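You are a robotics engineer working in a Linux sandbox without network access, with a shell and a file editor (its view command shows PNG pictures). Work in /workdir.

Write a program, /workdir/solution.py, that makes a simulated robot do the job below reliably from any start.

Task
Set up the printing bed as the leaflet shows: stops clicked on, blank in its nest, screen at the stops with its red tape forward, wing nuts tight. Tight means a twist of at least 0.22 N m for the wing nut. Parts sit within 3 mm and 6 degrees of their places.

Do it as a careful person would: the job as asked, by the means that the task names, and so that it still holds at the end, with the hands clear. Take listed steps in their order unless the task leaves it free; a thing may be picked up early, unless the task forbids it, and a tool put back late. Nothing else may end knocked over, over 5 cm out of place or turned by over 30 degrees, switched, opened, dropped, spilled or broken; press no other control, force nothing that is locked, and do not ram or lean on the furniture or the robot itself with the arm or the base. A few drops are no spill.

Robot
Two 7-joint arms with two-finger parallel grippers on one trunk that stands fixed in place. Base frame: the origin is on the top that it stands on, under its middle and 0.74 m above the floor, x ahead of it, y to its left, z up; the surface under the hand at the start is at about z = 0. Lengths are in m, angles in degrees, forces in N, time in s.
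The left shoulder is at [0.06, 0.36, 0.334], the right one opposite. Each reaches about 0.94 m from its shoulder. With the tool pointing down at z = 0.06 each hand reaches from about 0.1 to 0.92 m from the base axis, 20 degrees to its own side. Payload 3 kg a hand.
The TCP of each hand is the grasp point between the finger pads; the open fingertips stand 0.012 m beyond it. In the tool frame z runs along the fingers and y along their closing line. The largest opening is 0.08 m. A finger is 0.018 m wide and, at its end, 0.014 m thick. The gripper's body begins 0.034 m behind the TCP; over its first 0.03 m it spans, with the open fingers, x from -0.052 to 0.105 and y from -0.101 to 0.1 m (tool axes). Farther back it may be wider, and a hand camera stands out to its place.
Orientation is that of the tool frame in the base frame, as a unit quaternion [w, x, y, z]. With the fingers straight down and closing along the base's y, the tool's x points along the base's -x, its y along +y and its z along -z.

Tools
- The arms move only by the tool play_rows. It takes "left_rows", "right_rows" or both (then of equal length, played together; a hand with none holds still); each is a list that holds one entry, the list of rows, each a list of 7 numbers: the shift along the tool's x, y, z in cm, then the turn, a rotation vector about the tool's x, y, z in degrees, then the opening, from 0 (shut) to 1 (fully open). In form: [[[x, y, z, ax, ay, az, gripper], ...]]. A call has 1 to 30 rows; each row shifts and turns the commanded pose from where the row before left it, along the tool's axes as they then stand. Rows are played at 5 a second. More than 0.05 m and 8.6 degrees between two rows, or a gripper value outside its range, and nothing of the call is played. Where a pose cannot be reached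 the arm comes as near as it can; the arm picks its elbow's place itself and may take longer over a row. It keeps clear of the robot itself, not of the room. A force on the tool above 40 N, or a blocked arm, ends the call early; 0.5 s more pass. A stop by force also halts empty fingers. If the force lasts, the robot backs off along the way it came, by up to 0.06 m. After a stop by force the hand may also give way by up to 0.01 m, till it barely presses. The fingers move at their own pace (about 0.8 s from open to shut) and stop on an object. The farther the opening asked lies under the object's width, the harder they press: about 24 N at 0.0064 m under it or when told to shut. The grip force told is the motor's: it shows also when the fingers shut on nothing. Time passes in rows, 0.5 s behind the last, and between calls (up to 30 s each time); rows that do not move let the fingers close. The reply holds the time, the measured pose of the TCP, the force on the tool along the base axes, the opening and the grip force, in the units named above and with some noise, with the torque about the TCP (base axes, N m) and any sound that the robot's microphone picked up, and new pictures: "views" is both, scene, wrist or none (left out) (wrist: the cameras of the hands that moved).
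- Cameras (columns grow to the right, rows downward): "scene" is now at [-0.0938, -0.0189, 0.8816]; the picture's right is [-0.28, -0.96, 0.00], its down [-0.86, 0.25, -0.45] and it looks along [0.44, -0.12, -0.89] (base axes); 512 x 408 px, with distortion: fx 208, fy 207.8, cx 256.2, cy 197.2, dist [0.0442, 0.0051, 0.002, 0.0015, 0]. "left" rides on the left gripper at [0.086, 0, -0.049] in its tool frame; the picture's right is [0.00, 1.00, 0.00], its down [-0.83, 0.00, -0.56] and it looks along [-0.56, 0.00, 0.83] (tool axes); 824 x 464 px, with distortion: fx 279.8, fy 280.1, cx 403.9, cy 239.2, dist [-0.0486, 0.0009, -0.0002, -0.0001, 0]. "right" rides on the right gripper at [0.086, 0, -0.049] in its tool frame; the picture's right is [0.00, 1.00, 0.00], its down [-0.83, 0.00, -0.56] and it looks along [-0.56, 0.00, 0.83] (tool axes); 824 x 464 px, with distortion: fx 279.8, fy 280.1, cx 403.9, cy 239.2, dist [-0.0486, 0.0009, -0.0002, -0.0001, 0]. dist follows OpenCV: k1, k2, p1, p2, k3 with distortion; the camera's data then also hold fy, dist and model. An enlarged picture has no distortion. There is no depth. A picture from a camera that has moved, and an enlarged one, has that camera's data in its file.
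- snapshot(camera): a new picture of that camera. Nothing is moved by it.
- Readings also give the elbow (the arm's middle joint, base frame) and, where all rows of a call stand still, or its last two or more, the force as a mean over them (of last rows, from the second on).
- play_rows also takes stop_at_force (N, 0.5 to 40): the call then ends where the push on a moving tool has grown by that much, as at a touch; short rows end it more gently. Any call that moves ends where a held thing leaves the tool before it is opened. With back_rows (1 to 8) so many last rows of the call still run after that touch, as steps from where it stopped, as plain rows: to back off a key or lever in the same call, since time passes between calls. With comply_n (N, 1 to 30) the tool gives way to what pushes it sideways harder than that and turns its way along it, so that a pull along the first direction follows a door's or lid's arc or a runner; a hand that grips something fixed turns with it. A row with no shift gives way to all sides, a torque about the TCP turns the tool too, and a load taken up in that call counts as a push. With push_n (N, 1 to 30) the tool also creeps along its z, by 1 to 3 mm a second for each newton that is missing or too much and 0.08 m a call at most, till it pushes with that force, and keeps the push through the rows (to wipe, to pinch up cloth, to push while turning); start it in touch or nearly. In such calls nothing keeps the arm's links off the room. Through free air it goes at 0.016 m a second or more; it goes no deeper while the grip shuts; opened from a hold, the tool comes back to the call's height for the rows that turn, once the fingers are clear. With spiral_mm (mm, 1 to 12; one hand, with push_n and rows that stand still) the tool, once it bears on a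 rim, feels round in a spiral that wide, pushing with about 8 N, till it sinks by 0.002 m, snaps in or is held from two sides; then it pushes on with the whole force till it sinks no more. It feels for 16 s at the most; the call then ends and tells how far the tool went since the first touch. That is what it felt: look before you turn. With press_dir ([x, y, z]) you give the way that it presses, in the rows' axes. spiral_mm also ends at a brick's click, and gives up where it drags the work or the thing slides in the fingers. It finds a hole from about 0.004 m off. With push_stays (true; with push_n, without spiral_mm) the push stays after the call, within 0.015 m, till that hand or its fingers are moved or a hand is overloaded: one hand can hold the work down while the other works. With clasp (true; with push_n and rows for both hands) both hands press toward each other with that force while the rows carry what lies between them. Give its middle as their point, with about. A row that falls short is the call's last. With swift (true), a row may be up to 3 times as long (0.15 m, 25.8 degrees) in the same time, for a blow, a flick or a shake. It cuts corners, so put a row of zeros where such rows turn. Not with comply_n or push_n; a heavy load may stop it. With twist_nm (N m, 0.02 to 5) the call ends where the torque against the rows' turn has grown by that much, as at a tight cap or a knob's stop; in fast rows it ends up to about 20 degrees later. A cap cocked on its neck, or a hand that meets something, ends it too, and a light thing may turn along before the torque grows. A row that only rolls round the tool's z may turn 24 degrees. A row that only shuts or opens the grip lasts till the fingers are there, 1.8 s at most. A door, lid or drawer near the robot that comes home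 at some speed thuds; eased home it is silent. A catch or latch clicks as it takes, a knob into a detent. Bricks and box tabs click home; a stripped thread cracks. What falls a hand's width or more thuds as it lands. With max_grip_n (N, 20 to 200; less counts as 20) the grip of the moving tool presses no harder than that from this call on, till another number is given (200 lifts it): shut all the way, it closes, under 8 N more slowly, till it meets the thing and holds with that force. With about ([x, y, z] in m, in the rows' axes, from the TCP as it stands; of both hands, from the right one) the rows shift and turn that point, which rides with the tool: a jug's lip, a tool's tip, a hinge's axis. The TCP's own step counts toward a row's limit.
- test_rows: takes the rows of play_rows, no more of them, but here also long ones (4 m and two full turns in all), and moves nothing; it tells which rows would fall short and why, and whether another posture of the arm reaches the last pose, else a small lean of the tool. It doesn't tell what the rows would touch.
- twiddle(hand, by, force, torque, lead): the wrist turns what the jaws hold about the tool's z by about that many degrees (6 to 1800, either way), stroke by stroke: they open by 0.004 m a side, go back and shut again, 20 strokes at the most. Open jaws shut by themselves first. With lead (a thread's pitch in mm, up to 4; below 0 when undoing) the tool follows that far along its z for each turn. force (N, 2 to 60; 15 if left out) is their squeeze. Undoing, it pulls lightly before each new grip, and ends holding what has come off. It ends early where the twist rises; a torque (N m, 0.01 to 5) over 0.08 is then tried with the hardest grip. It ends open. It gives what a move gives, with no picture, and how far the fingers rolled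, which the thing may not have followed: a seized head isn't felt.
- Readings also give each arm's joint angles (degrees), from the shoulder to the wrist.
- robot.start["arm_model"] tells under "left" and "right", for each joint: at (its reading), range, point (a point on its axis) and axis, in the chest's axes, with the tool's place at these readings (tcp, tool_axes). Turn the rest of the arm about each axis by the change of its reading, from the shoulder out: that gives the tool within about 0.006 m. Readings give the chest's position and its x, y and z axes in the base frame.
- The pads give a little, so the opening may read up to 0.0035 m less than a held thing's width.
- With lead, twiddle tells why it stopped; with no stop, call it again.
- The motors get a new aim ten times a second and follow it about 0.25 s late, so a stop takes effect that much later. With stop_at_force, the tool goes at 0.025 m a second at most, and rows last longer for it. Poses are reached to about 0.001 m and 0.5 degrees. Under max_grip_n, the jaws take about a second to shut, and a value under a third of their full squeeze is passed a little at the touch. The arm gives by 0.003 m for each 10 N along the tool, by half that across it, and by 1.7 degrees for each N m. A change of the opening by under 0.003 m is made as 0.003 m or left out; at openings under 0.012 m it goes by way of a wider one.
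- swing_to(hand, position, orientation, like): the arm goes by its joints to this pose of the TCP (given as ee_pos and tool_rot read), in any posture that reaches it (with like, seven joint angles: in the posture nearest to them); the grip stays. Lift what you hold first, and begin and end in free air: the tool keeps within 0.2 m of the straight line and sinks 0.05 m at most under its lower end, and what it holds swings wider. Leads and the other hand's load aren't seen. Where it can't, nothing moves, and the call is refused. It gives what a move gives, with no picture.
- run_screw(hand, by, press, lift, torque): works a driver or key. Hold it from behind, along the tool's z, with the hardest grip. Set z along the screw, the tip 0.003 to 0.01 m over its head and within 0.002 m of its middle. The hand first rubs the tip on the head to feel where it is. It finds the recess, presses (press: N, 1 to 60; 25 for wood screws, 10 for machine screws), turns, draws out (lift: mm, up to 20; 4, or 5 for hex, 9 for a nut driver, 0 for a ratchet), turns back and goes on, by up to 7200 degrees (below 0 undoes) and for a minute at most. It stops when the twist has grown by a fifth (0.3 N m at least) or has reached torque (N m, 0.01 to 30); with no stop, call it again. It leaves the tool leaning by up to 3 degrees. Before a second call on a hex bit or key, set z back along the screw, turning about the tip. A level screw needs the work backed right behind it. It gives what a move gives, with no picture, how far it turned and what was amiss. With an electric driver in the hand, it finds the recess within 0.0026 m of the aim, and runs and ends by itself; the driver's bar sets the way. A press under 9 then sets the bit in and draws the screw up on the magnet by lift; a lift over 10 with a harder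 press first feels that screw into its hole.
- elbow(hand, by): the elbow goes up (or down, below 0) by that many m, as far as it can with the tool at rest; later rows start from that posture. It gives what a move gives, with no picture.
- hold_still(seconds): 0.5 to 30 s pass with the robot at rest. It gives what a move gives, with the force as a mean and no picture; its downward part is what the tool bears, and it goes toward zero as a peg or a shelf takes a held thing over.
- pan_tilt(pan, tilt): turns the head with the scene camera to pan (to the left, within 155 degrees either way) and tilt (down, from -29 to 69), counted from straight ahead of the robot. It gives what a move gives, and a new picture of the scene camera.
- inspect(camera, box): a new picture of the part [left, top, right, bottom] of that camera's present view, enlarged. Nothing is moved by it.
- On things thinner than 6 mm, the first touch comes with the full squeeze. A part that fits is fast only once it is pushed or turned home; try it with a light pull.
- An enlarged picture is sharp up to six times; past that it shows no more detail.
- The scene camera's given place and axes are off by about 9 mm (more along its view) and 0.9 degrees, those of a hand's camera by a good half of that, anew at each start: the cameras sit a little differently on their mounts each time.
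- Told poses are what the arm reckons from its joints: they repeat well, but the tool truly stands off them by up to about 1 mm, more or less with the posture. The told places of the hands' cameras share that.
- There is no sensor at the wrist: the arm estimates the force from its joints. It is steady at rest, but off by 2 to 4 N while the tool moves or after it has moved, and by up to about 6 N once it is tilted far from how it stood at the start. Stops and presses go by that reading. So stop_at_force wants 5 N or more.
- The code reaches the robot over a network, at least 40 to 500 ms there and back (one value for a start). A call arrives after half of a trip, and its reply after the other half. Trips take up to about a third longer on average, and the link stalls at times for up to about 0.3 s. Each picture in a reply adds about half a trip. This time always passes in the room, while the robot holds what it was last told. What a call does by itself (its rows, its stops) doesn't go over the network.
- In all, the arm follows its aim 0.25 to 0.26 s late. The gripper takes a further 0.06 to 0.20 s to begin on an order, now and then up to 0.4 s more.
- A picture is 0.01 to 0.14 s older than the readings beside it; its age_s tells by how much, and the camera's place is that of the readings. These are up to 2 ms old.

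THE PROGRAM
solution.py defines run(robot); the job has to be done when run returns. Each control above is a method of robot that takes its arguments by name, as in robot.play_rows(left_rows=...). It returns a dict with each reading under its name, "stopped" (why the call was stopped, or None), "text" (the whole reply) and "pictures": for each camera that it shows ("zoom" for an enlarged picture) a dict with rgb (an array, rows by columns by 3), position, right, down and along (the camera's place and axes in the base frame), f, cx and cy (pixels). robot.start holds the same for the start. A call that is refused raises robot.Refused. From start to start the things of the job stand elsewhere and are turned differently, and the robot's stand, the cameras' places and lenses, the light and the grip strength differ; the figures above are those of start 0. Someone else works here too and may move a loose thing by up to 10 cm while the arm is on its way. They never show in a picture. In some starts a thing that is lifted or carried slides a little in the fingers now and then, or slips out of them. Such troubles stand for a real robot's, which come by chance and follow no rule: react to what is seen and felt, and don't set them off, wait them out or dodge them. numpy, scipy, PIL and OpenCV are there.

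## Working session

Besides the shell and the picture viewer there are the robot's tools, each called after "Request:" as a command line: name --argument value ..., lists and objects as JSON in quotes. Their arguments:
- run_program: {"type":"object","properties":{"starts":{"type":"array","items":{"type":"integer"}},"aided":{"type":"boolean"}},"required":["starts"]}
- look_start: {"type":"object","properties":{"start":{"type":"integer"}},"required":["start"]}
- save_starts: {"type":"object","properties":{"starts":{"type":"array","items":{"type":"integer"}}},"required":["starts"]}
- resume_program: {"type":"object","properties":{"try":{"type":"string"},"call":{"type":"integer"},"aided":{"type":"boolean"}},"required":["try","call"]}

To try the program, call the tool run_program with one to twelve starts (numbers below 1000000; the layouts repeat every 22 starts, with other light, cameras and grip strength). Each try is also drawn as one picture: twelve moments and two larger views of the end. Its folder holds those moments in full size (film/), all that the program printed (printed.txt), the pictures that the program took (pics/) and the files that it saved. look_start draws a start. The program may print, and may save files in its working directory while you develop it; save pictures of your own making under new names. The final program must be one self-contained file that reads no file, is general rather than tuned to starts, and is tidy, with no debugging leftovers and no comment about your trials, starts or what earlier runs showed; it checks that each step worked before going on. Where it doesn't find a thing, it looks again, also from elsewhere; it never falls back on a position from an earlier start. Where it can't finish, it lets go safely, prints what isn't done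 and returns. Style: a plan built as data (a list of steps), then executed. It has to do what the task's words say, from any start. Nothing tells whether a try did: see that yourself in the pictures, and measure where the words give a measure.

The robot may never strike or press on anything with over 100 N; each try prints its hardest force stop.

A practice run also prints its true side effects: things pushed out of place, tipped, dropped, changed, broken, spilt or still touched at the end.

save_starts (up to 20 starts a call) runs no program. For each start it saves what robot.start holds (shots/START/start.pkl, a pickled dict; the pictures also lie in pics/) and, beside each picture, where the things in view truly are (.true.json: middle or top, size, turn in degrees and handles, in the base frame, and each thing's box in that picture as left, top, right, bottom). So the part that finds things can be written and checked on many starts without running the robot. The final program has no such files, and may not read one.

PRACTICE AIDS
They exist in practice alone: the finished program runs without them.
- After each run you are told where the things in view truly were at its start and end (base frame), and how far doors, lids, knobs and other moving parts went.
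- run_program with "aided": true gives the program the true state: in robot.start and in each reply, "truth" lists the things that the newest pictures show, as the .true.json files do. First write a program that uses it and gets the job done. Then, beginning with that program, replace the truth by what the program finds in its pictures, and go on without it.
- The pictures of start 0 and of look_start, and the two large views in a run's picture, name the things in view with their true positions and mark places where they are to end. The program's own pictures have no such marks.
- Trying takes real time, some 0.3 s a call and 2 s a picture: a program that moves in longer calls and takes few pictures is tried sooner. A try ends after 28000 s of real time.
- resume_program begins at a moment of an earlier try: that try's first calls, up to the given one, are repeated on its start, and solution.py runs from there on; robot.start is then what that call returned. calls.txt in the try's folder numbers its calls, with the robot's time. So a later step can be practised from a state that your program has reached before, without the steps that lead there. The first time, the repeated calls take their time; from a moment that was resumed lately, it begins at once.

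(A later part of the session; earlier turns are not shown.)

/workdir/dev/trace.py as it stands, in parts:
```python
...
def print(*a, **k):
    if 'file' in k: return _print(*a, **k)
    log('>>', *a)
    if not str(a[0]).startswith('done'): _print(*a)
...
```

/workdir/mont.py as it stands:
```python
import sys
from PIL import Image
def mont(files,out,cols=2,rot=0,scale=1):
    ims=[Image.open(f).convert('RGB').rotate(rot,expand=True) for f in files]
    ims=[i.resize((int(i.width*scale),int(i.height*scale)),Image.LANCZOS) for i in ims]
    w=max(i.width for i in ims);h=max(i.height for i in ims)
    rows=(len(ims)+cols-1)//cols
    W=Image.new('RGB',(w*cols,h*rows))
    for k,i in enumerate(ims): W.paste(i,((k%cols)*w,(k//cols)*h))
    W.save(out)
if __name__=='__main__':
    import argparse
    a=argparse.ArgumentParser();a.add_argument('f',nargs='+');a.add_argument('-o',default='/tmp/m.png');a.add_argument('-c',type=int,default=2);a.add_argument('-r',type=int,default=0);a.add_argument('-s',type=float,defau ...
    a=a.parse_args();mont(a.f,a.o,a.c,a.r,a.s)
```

View /tmp/m.png

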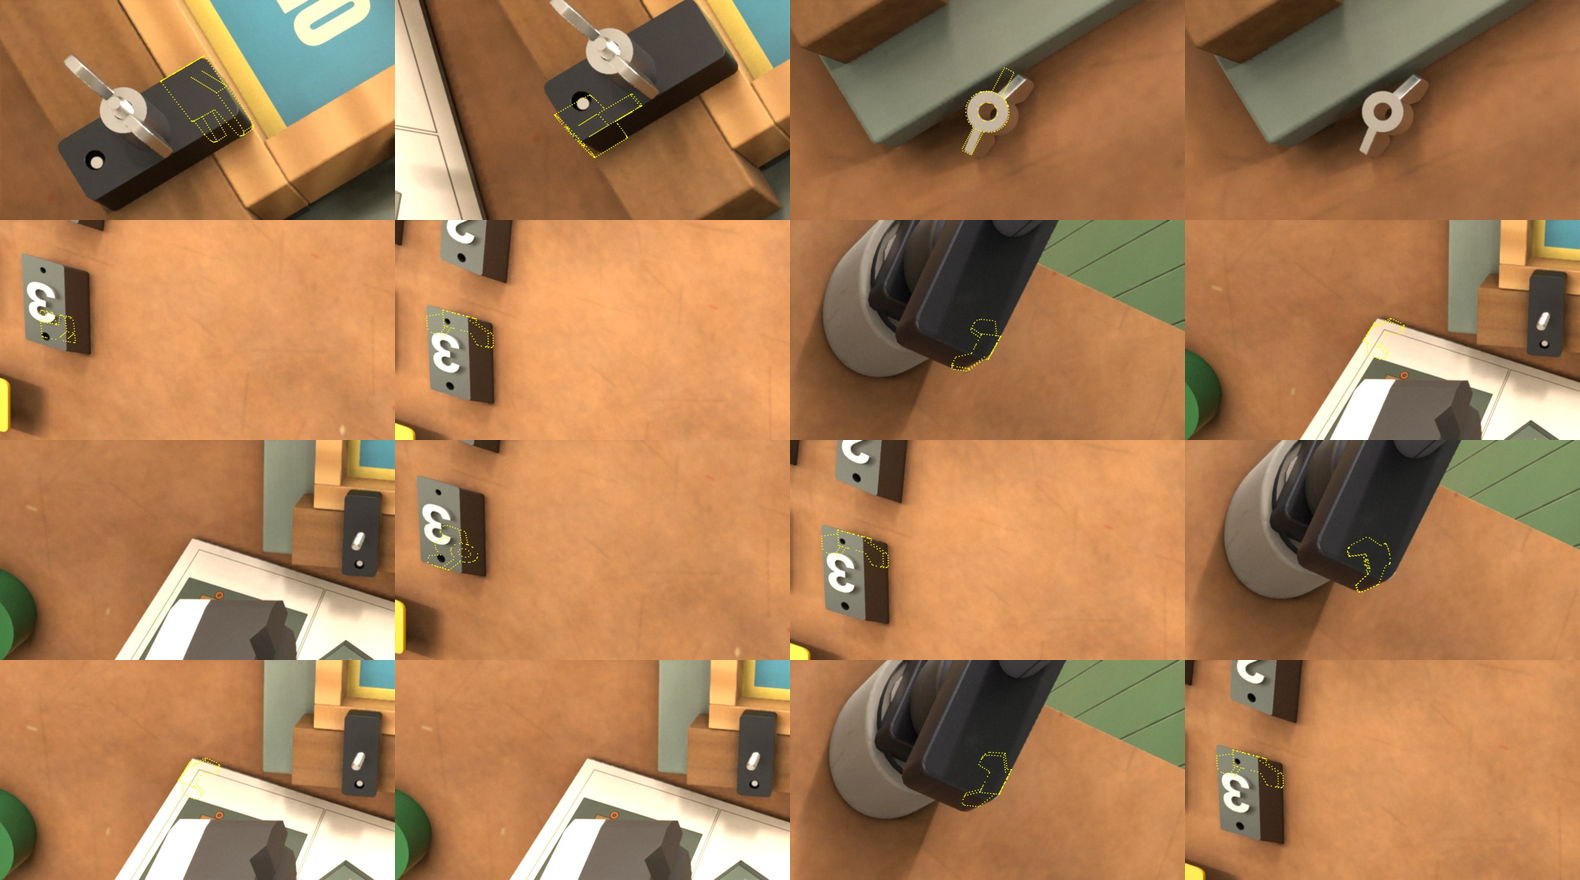

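```bash
cd /workdir && for s in 2 9; do echo == $s; grep -B9 -A7 "TROUBLE the right hand has lost" runs/027_start$s/trace.txt | sed -e "s/\[('ng bed.*\(('ng nut.*('ng nut.*\)/\1/" | grep -v "swing .* True\|>> \|ways\|recognise" | cut -c1-170; done; grep -B8 -A3 "no hand can" runs/027_start2/trace.txt | cut -c1-150 | head -30; grep -h "  turn .* True [0-9]" runs/027_start*/trace.txt | cut -c1-220
```

```text
== 2
[ 464.4 #391]   located wing nut/2(517.9,232.8,0.0 y-179.6) q0.53 [('ng nut', [518, 232, 7], -90, 90), ('ng nut', [183, -356, 8], -7, 90)]
[ 474.9 #393]   located wing nut/2(518.1,232.6,0.0 y-179.8) q0.65 [('ng nut', [518, 232, 7], -90, 90), ('ng nut', [183, -356, 8], -7, 90)]
[ 478.6 #396]   shut 34.0 (514.8,232.5,16.5 y-179.7 p-38) F [-0.8  1.2  1.4]
[ 480.3 #398]   held q0.73 w34.0 [0.67 0.36 0.66] [-0.07 -0.25  0.03] tilt -0.3
[ 480.3 #398] PUT DOWN
[ 483.6 #399]   stopped swing_to stopped (right hand): the held thing left the tool; the commanded pose is now the measured one
[ 483.6 #399]    heard: thud
[ 483.6 #399] TROUBLE the right hand has lost its hold ('ng nut', [583, 166, 7], -10, 121), ('ng nut', [183, -356, 8], -7, 90)]
[ 486.7 #403] RETRIEVED False wing nut/1(178.9,-352.9,0.0 y-96.7) q0.60 wing nut/4(582.3,164.6,0.0 y79.9) q0.55 [('ng nut', [583, 166, 7], -10, 121), ('ng nut', [183, -35
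[ 486.7 #403] TAKE left wing nut/4(582.3,164.6,0.0 y79.9) q0.55 right tool (582.6,166.3,16.2 y79.9 p-25)
--
[ 555.9 #440]   located wing nut/3(515.8,236.5,0.0 y-149.1) q0.56 [('ng nut', [516, 236, 7], 121, 90), ('ng nut', [183, -356, 8], -7, 90)]
[ 558.5 #442]   located wing nut/3(516.3,236.5,0.0 y-149.6) q0.54 [('ng nut', [516, 236, 7], 121, 90), ('ng nut', [183, -356, 8], -7, 90)]
[ 573.8 #445]   shut 33.8 (513.2,234.6,17.3 y-149.2 p-38) F [ 0.3 -0.1  2.1]
[ 575.5 #446]   stopped play_rows stopped in row 6 (right hand): the held thing left the tool; the commanded pose is now the measured one
[ 575.5 #446] TROUBLE the right hand has lost its hold ('ng nut', [514, 204, 7], 125, 90), ('ng nut', [183, -356, 8], -7, 90)]
[ 578.5 #450] RETRIEVED False wing nut/1(178.9,-352.9,0.0 y-96.7) q0.60 wing nut/3(513.4,204.6,0.0 y-144.2) q0.48 [('ng nut', [514, 204, 7], 125, 90), ('ng nut', [183, -3
[ 578.5 #450] TAKE right wing nut/3(513.4,204.6,0.0 y-144.2) q0.48 right tool (511.1,202.9,16.5 y-144.2 p-38)
--
[ 868.6 #703]   located wing nut/2(480.8,-429.5,0.0 y-58.6) q0.51 [('ng nut', [263, -27, 68], 22, 0), ('ng nut', [481, -430, 7], 31, 90)]
[ 882.1 #705]   located wing nut/2(480.9,-429.2,0.0 y-58.0) q0.54 [('ng nut', [263, -27, 68], 22, 0), ('ng nut', [481, -430, 7], 31, 90)]
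[ 903.8 #708]   shut 34.0 (482.6,-431.3,16.3 y-57.8 p-38) F [ 0.5 -2.6  0.5]
[ 905.4 #710]   held q0.59 w34.0 [ 1.13  0.4  -0.74] [-0.09 -0.48  0.07] tilt -0.2
[ 905.4 #710] PUT DOWN
[ 909.9 #711]   stopped swing_to stopped (right hand): the held thing left the tool; the commanded pose is now the measured one
[ 909.9 #711] TROUBLE the right hand has lost its hold ('ng nut', [263, -27, 68], 22, 0), ('ng nut', [325, -410, 17], 0, 91)]
[ 913.0 #715] RETRIEVED False wing nut/0(334.9,-424.8,0.0 y79.7) q0.42 [('ng nut', [263, -27, 68], 22, 0), ('ng nut', [335, -425, 11], -24, 0)]
[ 913.0 #715] TAKE left wing nut/0(334.9,-424.8,0.0 y79.7) q0.42 shunt tool (334.7,-426.1,20.9 y-100.3 p29)
== 9
[ 571.1 #384]   located wing nut/3(396.6,97.7,-0.0 y48.6) q0.53 [('ng nut', [396, 98, 7], 139, 90), ('ng nut', [123, -252, 8], -106, 90)]
[ 582.4 #386]   located wing nut/3(396.7,97.6,-0.0 y47.6) q0.53 [('ng nut', [396, 98, 7], 139, 90), ('ng nut', [123, -252, 8], -106, 90)]
[ 599.1 #389]   shut 34.3 (399.1,99.8,16.5 y47.2 p-38) F [-1.8  0.6  2.3]
[ 600.9 #390]   stopped play_rows stopped in row 5 (right hand): the held thing left the tool; the commanded pose is now the measured one
[ 600.9 #390] TROUBLE the right hand has lost its hold ('ng nut', [390, 111, 7], 131, 90), ('ng nut', [123, -252, 8], -106, 90)]
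[ 605.9 #395] RETRIEVED False wing nut/1(121.5,-250.2,0.0 y161.5) q0.51 wing nut/2(390.1,111.2,0.0 y41.8) q0.51 [('ng nut', [390, 111, 7], 131, 90), ('ng nut', [123, -252
[ 605.9 #395] TAKE right wing nut/2(390.1,111.2,0.0 y41.8) q0.51 right tool (392.1,113.0,16.5 y41.8 p-38)
[ 770.1 #622]   nut q0.66 (-61.2,77.4,58.2 y22.0) [ 73  14  -9 149   7  18  -2] [('ng nut', [263, -27, 69], -59, 0)]
[ 772.5 #625]   shut 13.8 (263.0,-27.6,75.2 y-59.7 p0) F [ 1.1 -0.7 -0.7]
[ 787.6 #643]   turn 181 True False 180 idle -0.1 F [ 1.6  2.4 -3.9] [(-0.14, 13.8)]
[ 792.1 #646]   nut q0.67 (-61.6,77.5,57.7 y-157.7) [ 74  14 -10 149   8  18  -4] [('ng nut', [263, -27, 68], 122, 0)]
[ 794.5 #649]   shut 14.0 (262.6,-27.6,75.2 y-58.8 p-0) F [ 2.8  0.9 -1. ]
[ 804.3 #662]   turn 181 True True 129 idle -0.1 F [0.7 0.3 0.4] [(-0.11, 13.8), (-0.06, 13.1), (-0.2, 13.1), (-0.03, 13.1), (0.1, 13.1), (0.11, 13.3)
[ 805.6 #663] >> done: first wing nut
[ 805.6 #663]  ways wing nut/1(178.9,-352.9,0.0 y-96.7) q0.60 {}
[ 805.6 #663] TROUBLE no hand can take the wing nut where it lies [('ng bed', [333, -82, 37], 10, 0), (' blank', [335, -94, 24], -171, 0), ('screen', 
[ 805.6 #663] >> second wing nut: no hand can take the wing nut where it lies
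[ 811.9 #665]  swing left True (380.0,360.0,600.0 y-0.0 p-20) [ -1 -23   0 100   0 123   0] off plan 2.0
[ 813.7 #666]  swing right True (350.0,-94.9,380.0 y20.0 p-22) [ 33 -16   6 126   8  91  16] off plan 1.0
[ 814.7 #669]   recognise wing nut/2(183.3,-355.4,0.0 y-97.6) q0.55
[ 723.3 #605]   turn 199 True True 169 idle 0.08 F [ 1.4 -5.7  1.7] [(0.03, 13.7), (0.22, 13.3), (0.33, 13.3), (0.19, 13.3), (0.19, 13.3), (0.3, 13.5), (0.37, 13.7), (0.32, 13.8), (0.69, 13.9)]
[1056.0 #893]   turn 210 True True 49 idle 0.1 F [-2.2 -1.2  2. ] [(0.1, 14.3), (0.2, 13.9), (0.1, 13.3), (0.39, 14.3), (0.57, 14.7), (0.87, 15.0)]
[ 804.3 #662]   turn 181 True True 129 idle -0.1 F [0.7 0.3 0.4] [(-0.11, 13.8), (-0.06, 13.1), (-0.2, 13.1), (-0.03, 13.1), (0.1, 13.1), (0.11, 13.3), (0.24, 13.3), (0.3, 13.6), (0.62, 13.8)]
[1175.6 #921]   turn 180 True True 149 idle 0.0 F [ 0.5 -1.1  0.2] [(0.08, 13.8), (-0.06, 13.8), (-0.13, 13.3), (0.13, 13.1), (0.12, 13.1), (0.21, 13.1), (0.22, 13.3), (0.41, 13.3), (0.51, 13.6)]
[ 706.0 #607]   turn 206 True True 59 idle 0.0 F [-1.4  1.   0.6] [(-0.06, 14.1), (-0.01, 13.8), (0.05, 13.4), (0.26, 13.4), (0.36, 14.1), (0.44, 14.4), (0.71, 14.7)]
[ 953.9 #630]   turn 184 True True 169 idle -0.13 F [ 2.  -3.4 -0.1] [(0.09, 13.8), (-0.13, 13.5), (0.16, 13.2), (0.13, 13.2), (0.1, 13.2), (0.13, 13.2), (0.2, 13.2), (0.22, 13.5), (0.47, 13.8)]
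[1364.3 #879]   turn 186 True True 119 idle -0.05 F [ 1.4 -1.3 -0.7] [(-0.17, 13.8), (-0.13, 13.2), (-0.04, 13.2), (-0.04, 13.2), (-0.01, 13.2), (0.19, 13.2), (0.3, 13.5), (0.33, 13.5), (0.52, 13.8)]
```

```bash
cd /workdir && for s in 0 2 7 9; do grep -h "TAKE.*wing nut\|shut 3[0-9]\|lost its\|^.* put wing" runs/027_start$s/trace.txt | grep -v ">>" | cut -c1-105 | head -24; echo; done; python3 mont.py runs/027_start2/pics/398_zoom.png runs/027_start2/pics/710_zoom.png runs/027_start7/pics/653_zoom.png runs/027_start2/pics/393_zoom.png -c 2 -s 0.9
```

```text
[ 428.0 #353] TAKE left wing nut/1(297.0,-371.5,0.0 y-71.9) q0.61 shunt tool (297.8,-373.8,13.5 y-71.9 p0
[ 444.2 #363]   shut 35.2 (297.7,-374.6,13.3 y-73.3 p0) F [-0.2 -0.3  1.5]
[ 463.1 #379]  put wing nut/1(511.7,190.6,0.0 y0.3) q0.00 [('ng nut', [202, -206, 8], -52, 90), ('ng nut'
[ 463.1 #379] TAKE left wing nut/1(511.7,190.6,0.0 y0.3) q0.00 right tool (514.5,190.7,16.5 y0.3 p-38)
[ 468.2 #383] TAKE left wing nut/2(511.7,192.8,0.0 y0.3) q0.64 right tool (514.5,192.8,16.5 y0.3 p-38)
[ 481.4 #392]   shut 34.3 (514.0,192.2,16.8 y-0.2 p-38) F [ 0.2  0.6 -0.9]
[ 501.7 #408]  put wing nut/0(483.1,122.5,0.0 y-165.4) q0.00 [('ng nut', [202, -206, 8], -52, 90), ('ng n
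[ 501.7 #408] TAKE left wing nut/0(483.1,122.5,0.0 y-165.4) q0.00 fit tool (483.1,122.5,15.5 y-75.4 p0)
[ 725.2 #606] TAKE left wing nut/1(201.8,-203.9,0.0 y-143.3) q0.61 shunt tool (199.8,-205.4,13.5 y-143.3 
[ 742.2 #616]   shut 35.2 (200.5,-206.1,13.2 y-142.1 p-0) F [ 1.5 -0.7  3.2]
[ 761.9 #633]  put wing nut/1(511.7,190.4,0.0 y0.2) q0.00 [('ng nut', [514, 192, 7], 91, 90), ('ng nut', 
[ 761.9 #633] TAKE left wing nut/1(511.7,190.4,0.0 y0.2) q0.00 right tool (514.5,190.4,16.5 y0.2 p-38)
[ 766.3 #637] TAKE left wing nut/2(512.6,192.8,-0.0 y0.6) q0.63 right tool (515.4,192.9,16.5 y0.6 p-38)
[ 778.8 #646]   shut 34.3 (514.8,193.2,16.2 y0.0 p-38) F [ 0.2 -2.5 -0.5]
[ 800.0 #663]  put wing nut/0(483.1,122.3,0.0 y-164.2) q0.00 [('ng nut', [484, 122, 11], -78, 0), ('ng nu
[ 800.0 #663] TAKE left wing nut/0(483.1,122.3,0.0 y-164.2) q0.00 fit tool (483.1,122.3,15.5 y-74.2 p0)

[ 364.5 #345] TAKE left wing nut/1(253.9,-296.0,0.0 y19.0) q0.63 right tool (254.8,-295.7,16.3 y-161.0 p2
[ 372.2 #350] TAKE left wing nut/4(260.0,-298.8,0.6 y18.1) q0.49 lean32 right tool (253.4,-301.0,15.2 y-1
[ 423.1 #364]   shut 34.7 (253.2,-301.9,15.1 y-161.9 p-7) F [-0.3 -0.5  1.6]
[ 441.8 #381]  put wing nut/0(528.5,234.4,0.0 y179.5) q0.00 [('ng nut', [518, 232, 7], -90, 90), ('ng nut
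[ 441.8 #381] TAKE left wing nut/0(528.5,234.4,0.0 y179.5) q0.00 fit tool (528.5,234.4,15.5 y-90.5 p0)
[ 446.7 #385] TAKE right wing nut/2(519.2,231.9,0.0 y178.6) q0.58 right tool (516.4,231.9,16.5 y178.6 p-3
[ 478.6 #396]   shut 34.0 (514.8,232.5,16.5 y-179.7 p-38) F [-0.8  1.2  1.4]
[ 483.6 #399] TROUBLE the right hand has lost its hold [('ng bed', [334, -82, 37], 10, 0), (' blank', [33
[ 486.7 #403] TAKE left wing nut/4(582.3,164.6,0.0 y79.9) q0.55 right tool (582.6,166.3,16.2 y79.9 p-25)
[ 512.9 #414]   shut 35.0 (582.7,164.3,15.8 y79.2 p-25) F [0.6 0.1 0.4]
[ 532.6 #430]  put wing nut/0(527.4,238.7,0.0 y-149.8) q0.00 [('ng nut', [516, 236, 7], 121, 90), ('ng nu
[ 532.6 #430] TAKE left wing nut/0(527.4,238.7,0.0 y-149.8) q0.00 fit tool (527.4,238.7,15.5 y-59.8 p0)
[ 537.8 #434] TAKE right wing nut/3(516.9,236.0,0.0 y-150.6) q0.61 right tool (514.5,234.6,16.5 y-150.6 p
[ 573.8 #445]   shut 33.8 (513.2,234.6,17.3 y-149.2 p-38) F [ 0.3 -0.1  2.1]
[ 575.5 #446] TROUBLE the right hand has lost its hold [('ng bed', [334, -82, 37], 10, 0), (' blank', [33
[ 578.5 #450] TAKE right wing nut/3(513.4,204.6,0.0 y-144.2) q0.48 right tool (511.1,202.9,16.5 y-144.2 p
[ 591.5 #459]   shut 34.0 (510.6,203.0,17.0 y-145.1 p-38) F [-0.6 -1.5  1.2]
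[ 608.4 #475]  put wing nut/0(471.8,-288.7,0.0 y134.7) q0.00 [('ng nut', [472, -289, 11], 48, 0), ('ng nu
[ 608.4 #475] TAKE left wing nut/0(471.8,-288.7,0.0 y134.7) q0.00 fit tool (471.8,-288.7,15.5 y-135.3 p0)
[ 814.7 #669] TAKE right wing nut/2(183.3,-355.4,0.0 y-97.6) q0.55 shunt tool (191.1,-356.4,16.5 y-7.6 p-
[ 848.9 #695]  put wing nut/2(471.7,-425.9,0.0 y-59.7) q0.00 [('ng nut', [263, -27, 68], 22, 0), ('ng nut
[ 848.9 #695] TAKE right wing nut/2(471.7,-425.9,0.0 y-59.7) q0.00 right tool (473.1,-428.3,16.5 y-59.7 p
[ 853.4 #699] TAKE right wing nut/2(481.0,-429.7,0.0 y-58.5) q0.44 right tool (482.4,-432.1,16.5 y-58.5 p
[ 903.8 #708]   shut 34.0 (482.6,-431.3,16.3 y-57.8 p-38) F [ 0.5 -2.6  0.5]

[ 384.5 #337] TAKE left wing nut/1(224.2,-262.0,0.0 y-140.9) q0.63 shunt tool (222.2,-263.6,13.5 y-140.9 
[ 410.7 #352]   shut 35.2 (220.9,-263.0,13.3 y-140.5 p0) F [1.6 0.8 0. ]
[ 431.1 #368]  put wing nut/1(471.5,93.6,0.0 y30.2) q0.00 [('ng nut', [471, 96, 7], 120, 90), ('ng nut', 
[ 431.1 #368] TAKE right wing nut/1(471.5,93.6,0.0 y30.2) q0.00 right tool (473.9,95.0,16.5 y30.2 p-38)
[ 440.4 #373] TAKE right wing nut/2(470.9,96.3,0.0 y30.7) q0.58 right tool (473.3,97.7,16.5 y30.7 p-38)
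[ 452.5 #382]   shut 34.2 (472.9,97.1,16.1 y30.2 p-38) F [-2.6  0.7  0.2]
[ 474.5 #399]  put wing nut/0(483.1,-419.2,0.0 y134.4) q0.00 [('ng nut', [484, -421, 11], -138, 0), ('ng 
[ 474.5 #399] TAKE right wing nut/0(483.1,-419.2,0.0 y134.4) q0.00 fit tool (483.1,-419.2,15.5 y44.4 p0)
[ 707.5 #608] TAKE left wing nut/1(193.5,-383.8,0.0 y79.0) q0.53 shunt tool (192.2,-384.2,16.9 y-161.0 p2
[ 748.7 #637]  put wing nut/1(370.9,74.1,0.0 y59.7) q0.00 [('ng nut', [478, -100, 68], 118, 0), ('ng nut'
[ 748.7 #637] TAKE right wing nut/1(370.9,74.1,0.0 y59.7) q0.00 right tool (372.3,76.5,16.5 y59.7 p-38)
[ 758.4 #642] TAKE right wing nut/2(365.9,78.0,-0.0 y70.5) q0.60 right tool (366.8,80.6,16.5 y70.5 p-38)
[ 782.0 #651]   shut 34.2 (367.1,79.4,16.7 y70.5 p-38) F [-1.   1.   0.2]
[ 787.0 #654] TROUBLE the right hand has lost its hold [('ng bed', [429, -174, 37], -75, 0), (' blank', [
[ 874.4 #698] TAKE right wing nut/4(374.7,-833.5,1.6 y94.8) q0.42 lean9 right tool (373.7,-827.2,15.1 y-8
[ 887.1 #705] TAKE right wing nut/2(368.5,-840.6,4.8 y-78.5) q0.40 lean31 right tool (365.1,-838.7,19.2 y
[ 925.0 #713] TAKE right wing nut/1(365.8,-842.9,0.1 y3.3) q0.45 lean3 right tool (369.4,-842.5,16.4 y3.3
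[ 988.2 #722] TAKE right wing nut/3(366.7,-843.8,0.5 y2.8) q0.44 lean12 right tool (367.2,-841.6,16.5 y-1
[ 999.4 #727] TAKE right wing nut/1(368.5,-847.5,0.2 y94.0) q0.40 lean8 shunt tool (367.6,-849.0,14.2 y4.
[1021.4 #732] TAKE right wing nut/3(376.3,-847.1,2.4 y95.1) q0.41 lean37 shunt tool (371.7,-844.4,14.2 y-
[1042.2 #739] TAKE right wing nut/2(365.2,-841.4,0.6 y3.6) q0.42 lean6 right tool (367.2,-840.8,16.9 y-17
[1160.1 #784] TAKE right wing nut/4(374.4,-833.6,1.4 y91.9) q0.42 lean8 right tool (374.5,-827.2,14.9 y-8
[1168.7 #788] TAKE right wing nut/2(374.2,-833.9,4.3 y-83.4) q0.42 lean25 right tool (371.7,-829.9,20.3 y
[1183.5 #792] TAKE right wing nut/1(372.8,-834.6,2.6 y-87.0) q0.46 lean15 right tool (373.3,-833.0,19.3 y

[ 487.1 #348] TAKE left wing nut/1(181.7,-266.3,0.0 y27.8) q0.52 shunt tool (180.4,-266.3,16.9 y177.8 p29
[ 545.6 #375]  put wing nut/1(391.5,103.1,0.0 y29.8) q0.00 [('ng nut', [396, 98, 7], 139, 90), ('ng nut',
[ 545.6 #375] TAKE right wing nut/1(391.5,103.1,0.0 y29.8) q0.00 right tool (393.9,104.5,16.5 y29.8 p-38)
[ 556.9 #380] TAKE right wing nut/3(396.7,97.7,-0.0 y48.0) q0.52 right tool (398.6,99.8,16.5 y48.0 p-38)
[ 599.1 #389]   shut 34.3 (399.1,99.8,16.5 y47.2 p-38) F [-1.8  0.6  2.3]
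[ 600.9 #390] TROUBLE the right hand has lost its hold [('ng bed', [401, -149, 37], 173, 0), (' blank', [
[ 605.9 #395] TAKE right wing nut/2(390.1,111.2,0.0 y41.8) q0.51 right tool (392.1,113.0,16.5 y41.8 p-38)
[ 642.8 #404]   shut 34.0 (392.0,113.1,16.4 y41.8 p-38) F [-1.5  0.8  1.7]
[ 667.7 #421]  put wing nut/0(539.9,-421.4,0.0 y75.0) q0.00 [('ng nut', [539, -421, 11], 162, 0), ('ng nu
[ 667.7 #421] TAKE right wing nut/0(539.9,-421.4,0.0 y75.0) q0.00 fit tool (539.9,-421.4,15.5 y165.0 p0)
[ 710.7 #451]  put wing nut/0(540.0,-417.8,0.0 y-30.1) q0.00 [('ng nut', [539, -417, 11], 36, 0), ('ng nu
[ 710.7 #451] TAKE right wing nut/0(540.0,-417.8,0.0 y-30.1) q0.00 fit tool (540.0,-417.8,15.5 y59.9 p0)
[ 714.4 #455] TAKE right wing nut/0(539.6,-417.9,0.0 y125.2) q0.56 fit tool (539.6,-417.9,15.5 y35.2 p0)
[ 956.0 #631] TAKE left wing nut/1(121.5,-250.2,0.0 y161.5) q0.51 shunt tool (127.4,-245.0,16.5 y41.5 p-5
[1001.5 #658]  put wing nut/1(390.8,95.5,0.0 y89.8) q0.00 [('ng nut', [443, -218, 68], 13, 0), ('ng nut',
[1001.5 #658] TAKE right wing nut/1(390.8,95.5,0.0 y89.8) q0.00 right tool (390.8,98.2,16.5 y89.8 p-38)
[1010.9 #663] TAKE right wing nut/2(388.1,103.1,-0.0 y22.4) q0.52 right tool (390.6,104.2,16.5 y22.4 p-38
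[1068.5 #672]   shut 34.0 (389.8,104.1,16.9 y21.7 p-38) F [-0.5  2.3  2.7]
[1094.2 #689]  put wing nut/0(540.0,-419.5,0.0 y75.1) q0.00 [('ng nut', [443, -218, 68], 13, 0), ('ng nut
[1094.2 #689] TAKE right wing nut/0(540.0,-419.5,0.0 y75.1) q0.00 fit tool (540.0,-419.5,15.5 y165.1 p0)
Traceback (most recent call last):
  File "/workdir/mont.py", line 14, in <module>
    a=a.parse_args();mont(a.f,a.o,a.c,a.r,a.s)
                     ~~~~^^^^^^^^^^^^^^^^^^^^^
  File "/workdir/mont.py", line 4, in mont
    ims=[Image.open(f).convert('RGB').rotate(rot,expand=True) for f in files]
         ~~~~~~~~~~^^^
FileNotFoundError: [Errno 2] No such file or directory: 'runs/027_start2/pics/710_zoom.png'
```

View /tmp/m.png

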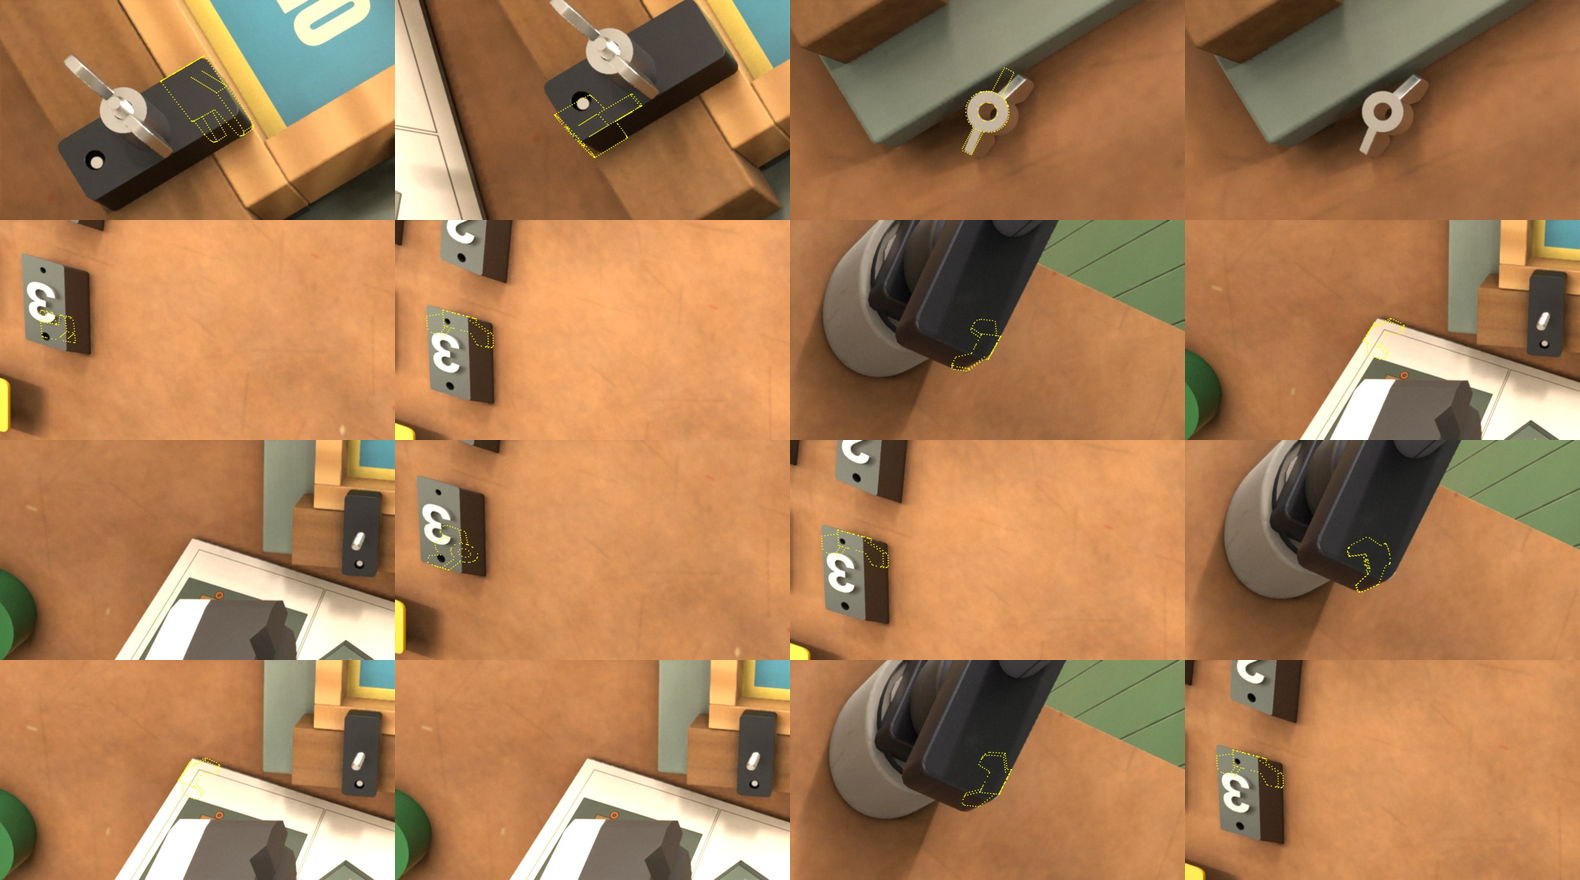

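```bash
cd /workdir && ls runs/027_start2/pics/ | grep -E "^(39[0-9]|70[0-9]|71[0-2])_.*png" | tr '\n' ' '; ls runs/027_start7/pics/ | grep -E "^(6[3-5][0-9])_.*png" | tr '\n' ' '; grep -n "^ *39[5-9]\|^ *71[01]" runs/027_start2/calls.txt | cut -c1-150
```

```text
398_zoom.png 648_zoom.png 395:395 480.3 s inspect
396:396 483.6 s swing_to
397:397 485.1 s hold_still
398:398 486.7 s play_rows
399:399 486.8 s snapshot
710:710 913.0 s play_rows
711:711 913.1 s snapshot
```

```bash
cd /workdir && python3 - <<'EOF'
import glob,json,os
fs=sorted(glob.glob('runs/027_start2/pics/*.json'),key=lambda f:int(os.path.basename(f).split('_')[0]))
print(len(fs), [os.path.basename(f)[:-5] for f in fs[:20]])
import numpy as np
for run,P in (('027_start2',[(514.8,232.5),(482.6,-431.3),(510.6,203)]),('027_start7',[(367,79),(473,97)])):
    fs=sorted(glob.glob(f'runs/{run}/pics/*zoom.json'),key=lambda f:int(os.path.basename(f).split('_')[0]))
    for f in fs:
        d=json.load(open(f)); p=np.array(d['position'])*1000
        if any(np.hypot(*(p[:2]-q))<110 for q in np.array(P)) and p[2]>230: print(run,os.path.basename(f),p,d['f'])
EOF
```

```text
181 ['000_left', '000_scene', '000_right', '003_left', '007_right', '012_right', '016_right', '021_right', '024_right', '029_left', '033_left', '037_left', '041_left', '045_left', '048_left', '049_zoom', '051_zoom', '052_zoom', '053_zoom', '054_zoom']
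027_start2 249_zoom.json [ 446.5 -444.8  243.7] 491.4
027_start2 254_zoom.json [ 445.1 -450.7  254.9] 525.4
027_start2 349_zoom.json [544.3 118.4 242.3] 1080.5
027_start2 357_zoom.json [543.  117.4 254.6] 557.3
027_start2 432_zoom.json [531.7 232.  248.3] 1385.3
027_start2 440_zoom.json [527.2 232.4 261.9] 1130.8
027_start2 451_zoom.json [575.4 123.4 236.3] 1377.6
027_start2 459_zoom.json [574.1 123.5 249.8] 1333.8
027_start2 484_zoom.json [527.8 242.5 248.6] 1372.9
027_start2 495_zoom.json [524.6 242.1 260.9] 1366.8
027_start2 499_zoom.json [524.3 211.4 248.6] 1372.9
027_start2 506_zoom.json [521.  209.1 262.2] 1152.2
027_start2 751_zoom.json [ 465.1 -414.9  248.5] 1372.9
027_start2 756_zoom.json [ 473.9 -419.1  248.5] 1374.5
027_start2 763_zoom.json [ 474.8 -421.   262.6] 1141.3
027_start2 768_zoom.json [ 445.6 -395.8  249.1] 1275.2
027_start7 050_zoom.json [288.4 103.6 457.9] 1001.5
027_start7 051_zoom.json [288.4 103.6 457.9] 1366.8
027_start7 052_zoom.json [288.4 103.6 457.9] 1359.4
027_start7 053_zoom.json [288.4 103.6 457.9] 1368.3
027_start7 054_zoom.json [288.4 103.6 457.9] 1351.6
027_start7 055_zoom.json [288.4 103.6 457.9] 1360.6
027_start7 056_zoom.json [288.4 103.6 457.9] 1039.0
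027_start7 057_zoom.json [288.4 103.6 457.9] 1195.6
027_start7 414_zoom.json [460.5  87.2 247.7] 1374.5
027_start7 419_zoom.json [460.2  89.8 248.1] 1374.5
027_start7 426_zoom.json [462.4  91.5 262.3] 1062.7
027_start7 694_zoom.json [364.3  63.1 247.9] 1374.5
027_start7 698_zoom.json [362.3  65.6 247.7] 1385.3
027_start7 705_zoom.json [363.7  68.  261.8] 1052.5
027_start7 710_zoom.json [386.1  43.  259.1] 1221.5
027_start7 711_zoom.json [386.1  43.  259.1] 1223.9
027_start7 713_zoom.json [386.1  43.  259.1] 1351.6
027_start7 838_zoom.json [288.9 101.7 458.1] 1012.0
027_start7 927_zoom.json [289.2 102.4 457.4] 1011.6
027_start7 946_zoom.json [358.3   1.5 377.5] 1198.6
027_start7 947_zoom.json [358.3   1.5 377.5] 1249.0
```

```bash
cd /workdir && python3 mont.py runs/027_start2/pics/440_zoom.png runs/027_start2/pics/763_zoom.png runs/027_start7/pics/705_zoom.png runs/027_start2/pics/506_zoom.png runs/027_start7/pics/426_zoom.png runs/027_start2/pics/495_zoom.png -c 2 -s 0.9
```

```text
(no output)
```

View /tmp/m.png

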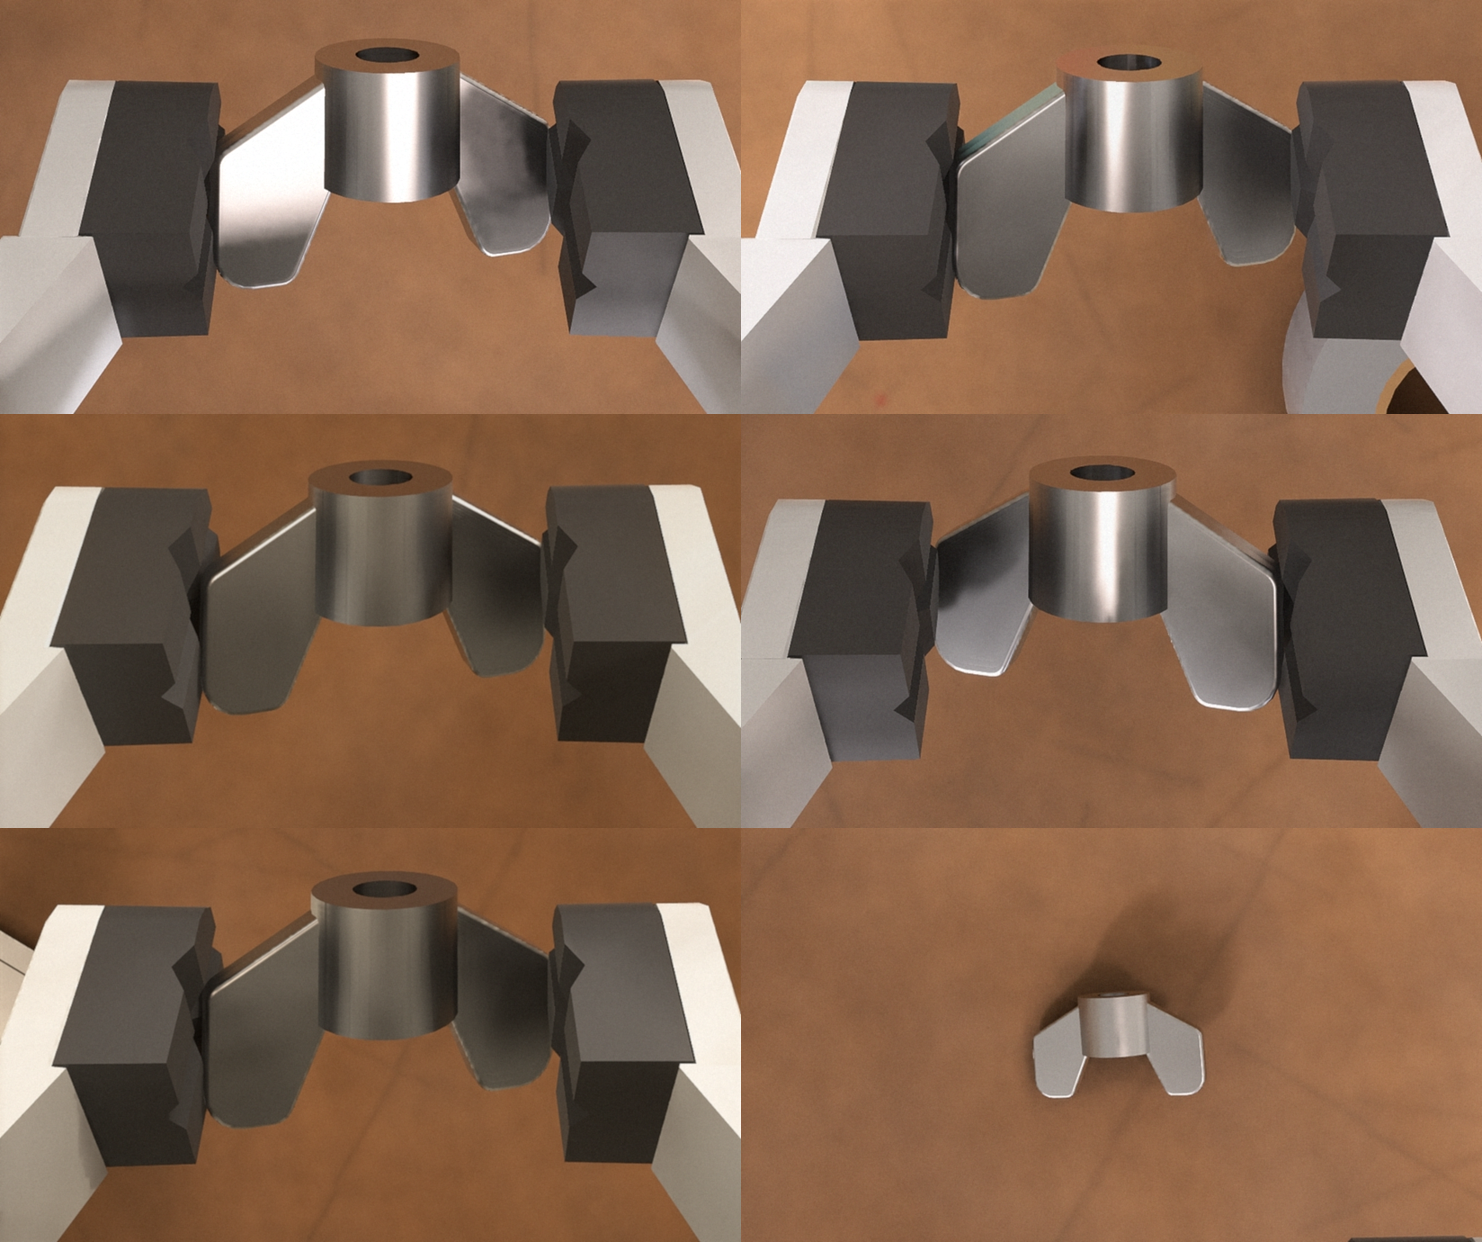

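```bash
cd /workdir && cat dev/devlib.py; cat dev/x9.py | head -50; grep -n "swing_to" runs/027_start2/calls.txt | sed -n '30,50p'; grep "camera " runs/027_start2/trace.txt
```

```text
def lying(x,y,yaw): return flat(x,y,yaw,7.5*MM)@turn(Y,90)@shift(z=-10.5*MM)
def at(x,y,z): return shift(x*MM,y*MM,z*MM)
def say(tag,r,a): print(tag,'|',(r['stopped'] or '')[:90],'|',a.pose[:3,3]*1000,'F',a.force.round(1),'T',a.torque,'w',round(a.width*1000,2),[l for l in r['text'].split('\n') if not l.startswith(('left','right','chest','head','time','stop'))])
IN_HAND=np.array([.003,.0003,.003,.01,.1,0.01])
class Dev:
    def __init__(s, robot):
        s.robot=robot; s.L,s.R=Arm(robot,'left'),Arm(robot,'right')
        s.T=true_things(robot.start)
        s.park={s.L:tool_at((0.38,0.36,0.62),0),s.R:tool_at((0.38,-0.36,0.62),0)}
        s.room=Room([]); s.on=[]
    def other(s,a): return s.R if a is s.L else s.L
    def go(s,a,path,room=None):
        o=s.other(a)
        if apart(o.pose,s.park[o])[0]>0.02:
            c,j=postures(o,a,s.room,np.array([[s.park[o]]])); o.swing(s.park[o],j[0,c[0].argmin()])
        c,j=postures(a,s.other(a),room or s.room,np.array([path])); k=c[0].argmin()
        ok=a.swing(path[0],j[0,k]); print('go',a.name,round(c[0,k],2),ok,np.degrees(a.joints).round()); return ok
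    def best(s,a,poses):
        c,j=postures(a,s.other(a),s.room,np.array([[raised(p,0.13),p] for p in poses])); return c.min(1)
    def calib(s,a,bed):
        views=[]
        c=moved(bed,[0,0.012,0.03])
        for yaw,pitch in ((0,15),(-80,5),(160*(1 if a is s.R else -1),15),(80,5)):
            t=tool_at((0,0,0),yaw,pitch); cam=t@a.mount
            p=shift(*(c-cam[:3,2]*0.23-cam[:3,3]))@t
            if s.go(a,[p]):
                a.rest(); v=a.look(); a.mount=inverse(a.pose)@v.told; views.append(v)
        bed,a.fix,q=calibrate(views,bed)
        print('calib',a.name,q,ps(bed),ps(a.fix)); s.bed=bed
        return bed
    def true_pose(s,t):
        if t['name']=='wing nut':
            return lying(*t['centre'][:2],t['yaw']-90) if t['tilt']>45 else flat(*t['centre'][:2],t['yaw']+90,t['foot_top_z'][0])
        return flat(*t['centre'][:2],t['yaw'],{'sign blank':0.0145}.get(t['name'],t['centre'][2]))
    def pick(s,a,name,shape,near,grasp,opening,lift=0.15):
        for k in range(3):
            g=near@grasp
            s.go(a,[raised(g,0.14),g]); a.opening=opening; a.move(raised(g,0.06))
            r=s.robot.snapshot(camera=a.name); v0=a.view(r['pictures'][a.name])
            t=min([t for t in true_things(r) if t['name']==name],key=lambda t:np.linalg.norm(np.array(t['centre'])-near[:3,3]))
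            part=s.true_pose(t)
            if shape is STOP: part=shift(*part[:3,3])
            far=apart(part,near); near=part
            if far[0]<0.01 and far[1]<10: break
            print('moved',far); a.move(raised(g,0.14))
        v=a.look_at(moved(part,shape.corners*1.2)); f=Fit([v],shape,part); part=f.pose if shape is not STOP else shift(*f.pose[:3,3]); show(v,[(shape,part)],'pick'); print(name,round(f.quality,2),f.count,ps(inverse(near)@part))
        g=part@grasp; a.move(raised(g,0.015)); a.creep(raised(g,0.007))
        say('down',a.creep(g,stop_at_force=12),a); held=inverse(a.pose)@part; say('grip',a.grip(0),a)
        say('up',a.move(raised(a.aim,lift)),a); say('rest',a.rest(),a)
        return held
    def line_up(s,a,shape,held,seat,gap,n=2):
        for k in range(n):
            v0=a.look(); v=a.look_at(np.vstack([moved(a.pose@held,shape.corners*1.2),moved(s.bed@seat,shape.corners)]))
            f=Fit([v],shape,v.tool@held,IN_HAND,(3,2,1.2,.6,.4),frame=v.tool); print('held',round(f.quality,2),f.count,ps(inverse(v.tool)@f.pose@inverse(held))); held=inverse(v.tool)@f.pose
            b=Fit([v0,v],BED,s.bed,np.array([.005,.005,.0005,0,0,.05]),(3,1.5,.8,.6),others=[(shape,f.pose)]+[(sh,s.bed@p) for sh,p in s.on]); 
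            print('bed',round(b.quality,2),b.count,ps(inverse(s.bed)@b.pose))
            show(v,[(shape,f.pose),(BED,b.pose)],'held')
            target=b.pose@seat
            if shape is STOP: goal=shift(*(target[:3,3]-f.pose[:3,3]))@v.tool
            else: goal=target@inverse(held)
            print('err',ps(inverse(a.pose)@raised(goal,gap+0.004*(n-k))))
            a.creep(raised(goal,gap+0.004*(n-1-k)))
        return held,goal,target
    def check(s,a,shape,target):
        a.move(raised(a.aim,0.05))
        v=a.look_at(moved(target,shape.corners*1.3)); f=Fit([v],shape,target,np.array([0.003,0.003,.001,0.01,0.01,0.1]),(3,2,1,.5),others=[(BED,s.bed)]); print('placed',round(f.quality,2),ps(inverse(target)@f.pose)); show(v,[(shape,f.pose)],'placed')
        a.move(raised(a.aim,0.1))
class Resumed:
    def __init__(s, robot, n=0):
        s.r=robot; st=_pickle.load(open(f'/workdir/shots/{n}/start.pkl','rb'))
        now=robot.hold_still(seconds=0.5)
        pics={c:robot.snapshot(camera=c)['pictures'][c] for c in ('left','right')}
        s.start={**st,**now,'pictures':{**st['pictures'],**pics},'truth':robot.snapshot(camera='scene').get('truth',[])}
    def __getattr__(s,k): return getattr(s.r,k)
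def fixof(v): return nudge(np.r_[np.array(v[:3])*MM,np.radians(v[3:])])


import re
def run(robot):
    b = Bench(robot)
    for a in b.arms: b.park(a)
    L, R = b.arms
    base = np.array([0.06, -0.36, 0])
    out = []
    def probe(tag, az, rel, pitch, z):
        d = np.array([np.cos(np.radians(az)), np.sin(np.radians(az)), 0])
        far = tool_at(base + 0.30 * d + z * Z, az + rel, pitch); near = tool_at(base + 0.06 * d + z * Z, az + rel, pitch)
        mid = raised(far, 0.1)
        rows = [L.row(inverse(L.aim) @ mid), L.row(inverse(mid) @ far), L.row(inverse(far) @ near)]
        t = robot.test_rows(left_rows=[rows])['text']
        m = re.search(r'row (\d)[^(]*\(row (\d): ([^;]*); short by ([\d.]+) m', t)
        res = (int(m.group(2)), m.group(3), float(m.group(4))) if m else t[:100]
        out.append((tag, az, rel, pitch, z, res))
        return f"{60+res[2]*1000:4.0f}" + ('' if 'body' in res[1] else '?') if m and res[0] == 3 else '   -'
    def table(tag, azs, pitches, z):
        for az in azs:
            d = np.array([np.cos(np.radians(az)), np.sin(np.radians(az)), 0])
            p = tool_at(base + 0.33 * d + 0.2 * Z, 0, 0)
            c, j = b.rate(L, [[p]], 0.05); L.swing(p, j[0])
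            for pitch in pitches:
                print(tag, 'az', az, 'z', z, 'pitch', pitch, *[probe(tag, az, rel, pitch, z) for rel in range(-210, 150, 30)])
    print('rel', list(range(-210, 150, 30)))
    table('home', (0, 45), (0, -29, 25, 52), 0.017)
    table('home', (0, 45), (0, -29), 0.155)
    for r in (0.23, 0.21, 0.19, 0.17, 0.15):
        p = tool_at(base + r * X + 0.155 * Z, -45, 0)
        j, ok = L.chain.solve(p[None], np.radians([[55, 45, 10, 80, 0, 55, 20]]), 40)
        print('swing', r, L.swing(p, j[0]), np.degrees(L.joints).round())
    b.park(L)
    for name, pos, yaw in (('side', (0.06, -0.68, 0.6), -90), ('high', (0.2, -0.5, 0.85), -45)):
        p = tool_at(pos, yaw, 20 if name == 'side' else 60); j, ok = R.chain.solve(p[None], R.chain.seeds(p[None])[:, 1], 40, pull=0.05)
        print(name, ok, R.swing(p, j[0]), np.degrees(R.joints).round())
        table(name, (0, 45), (0,), 0.017)
        table(name, (0, 45), (0,), 0.155)
        b.park(L)
    _pickle.dump(out, open('probe.pkl', 'wb'))
195:195 228.5 s swing_to
196:196 230.9 s swing_to
215:215 248.3 s swing_to
224:224 260.7 s swing_to
235:235 271.8 s swing_to
264:264 295.2 s swing_to
265:265 298.2 s swing_to
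276:276 308.8 s swing_to
310:310 335.2 s swing_to
321:321 346.0 s swing_to
347:347 371.0 s swing_to
351:351 389.7 s swing_to
352:352 390.8 s swing_to
364:364 429.4 s swing_to
379:379 445.5 s swing_to
383:383 459.5 s swing_to
384:384 461.4 s swing_to
385:385 463.2 s swing_to
396:396 483.6 s swing_to
401:401 492.7 s swing_to
402:402 494.6 s swing_to
[  35.5 #20] camera right True [-1.85 -2.91 -6.27] [-0.21  0.03 -0.04] (335.8,-93.4,0.0 y9.9)
[  63.7 #36] camera left True [ 4.52 -4.11 -7.19] [-0.43 -0.48  0.01] (335.6,-94.7,0.0 y9.2)
```

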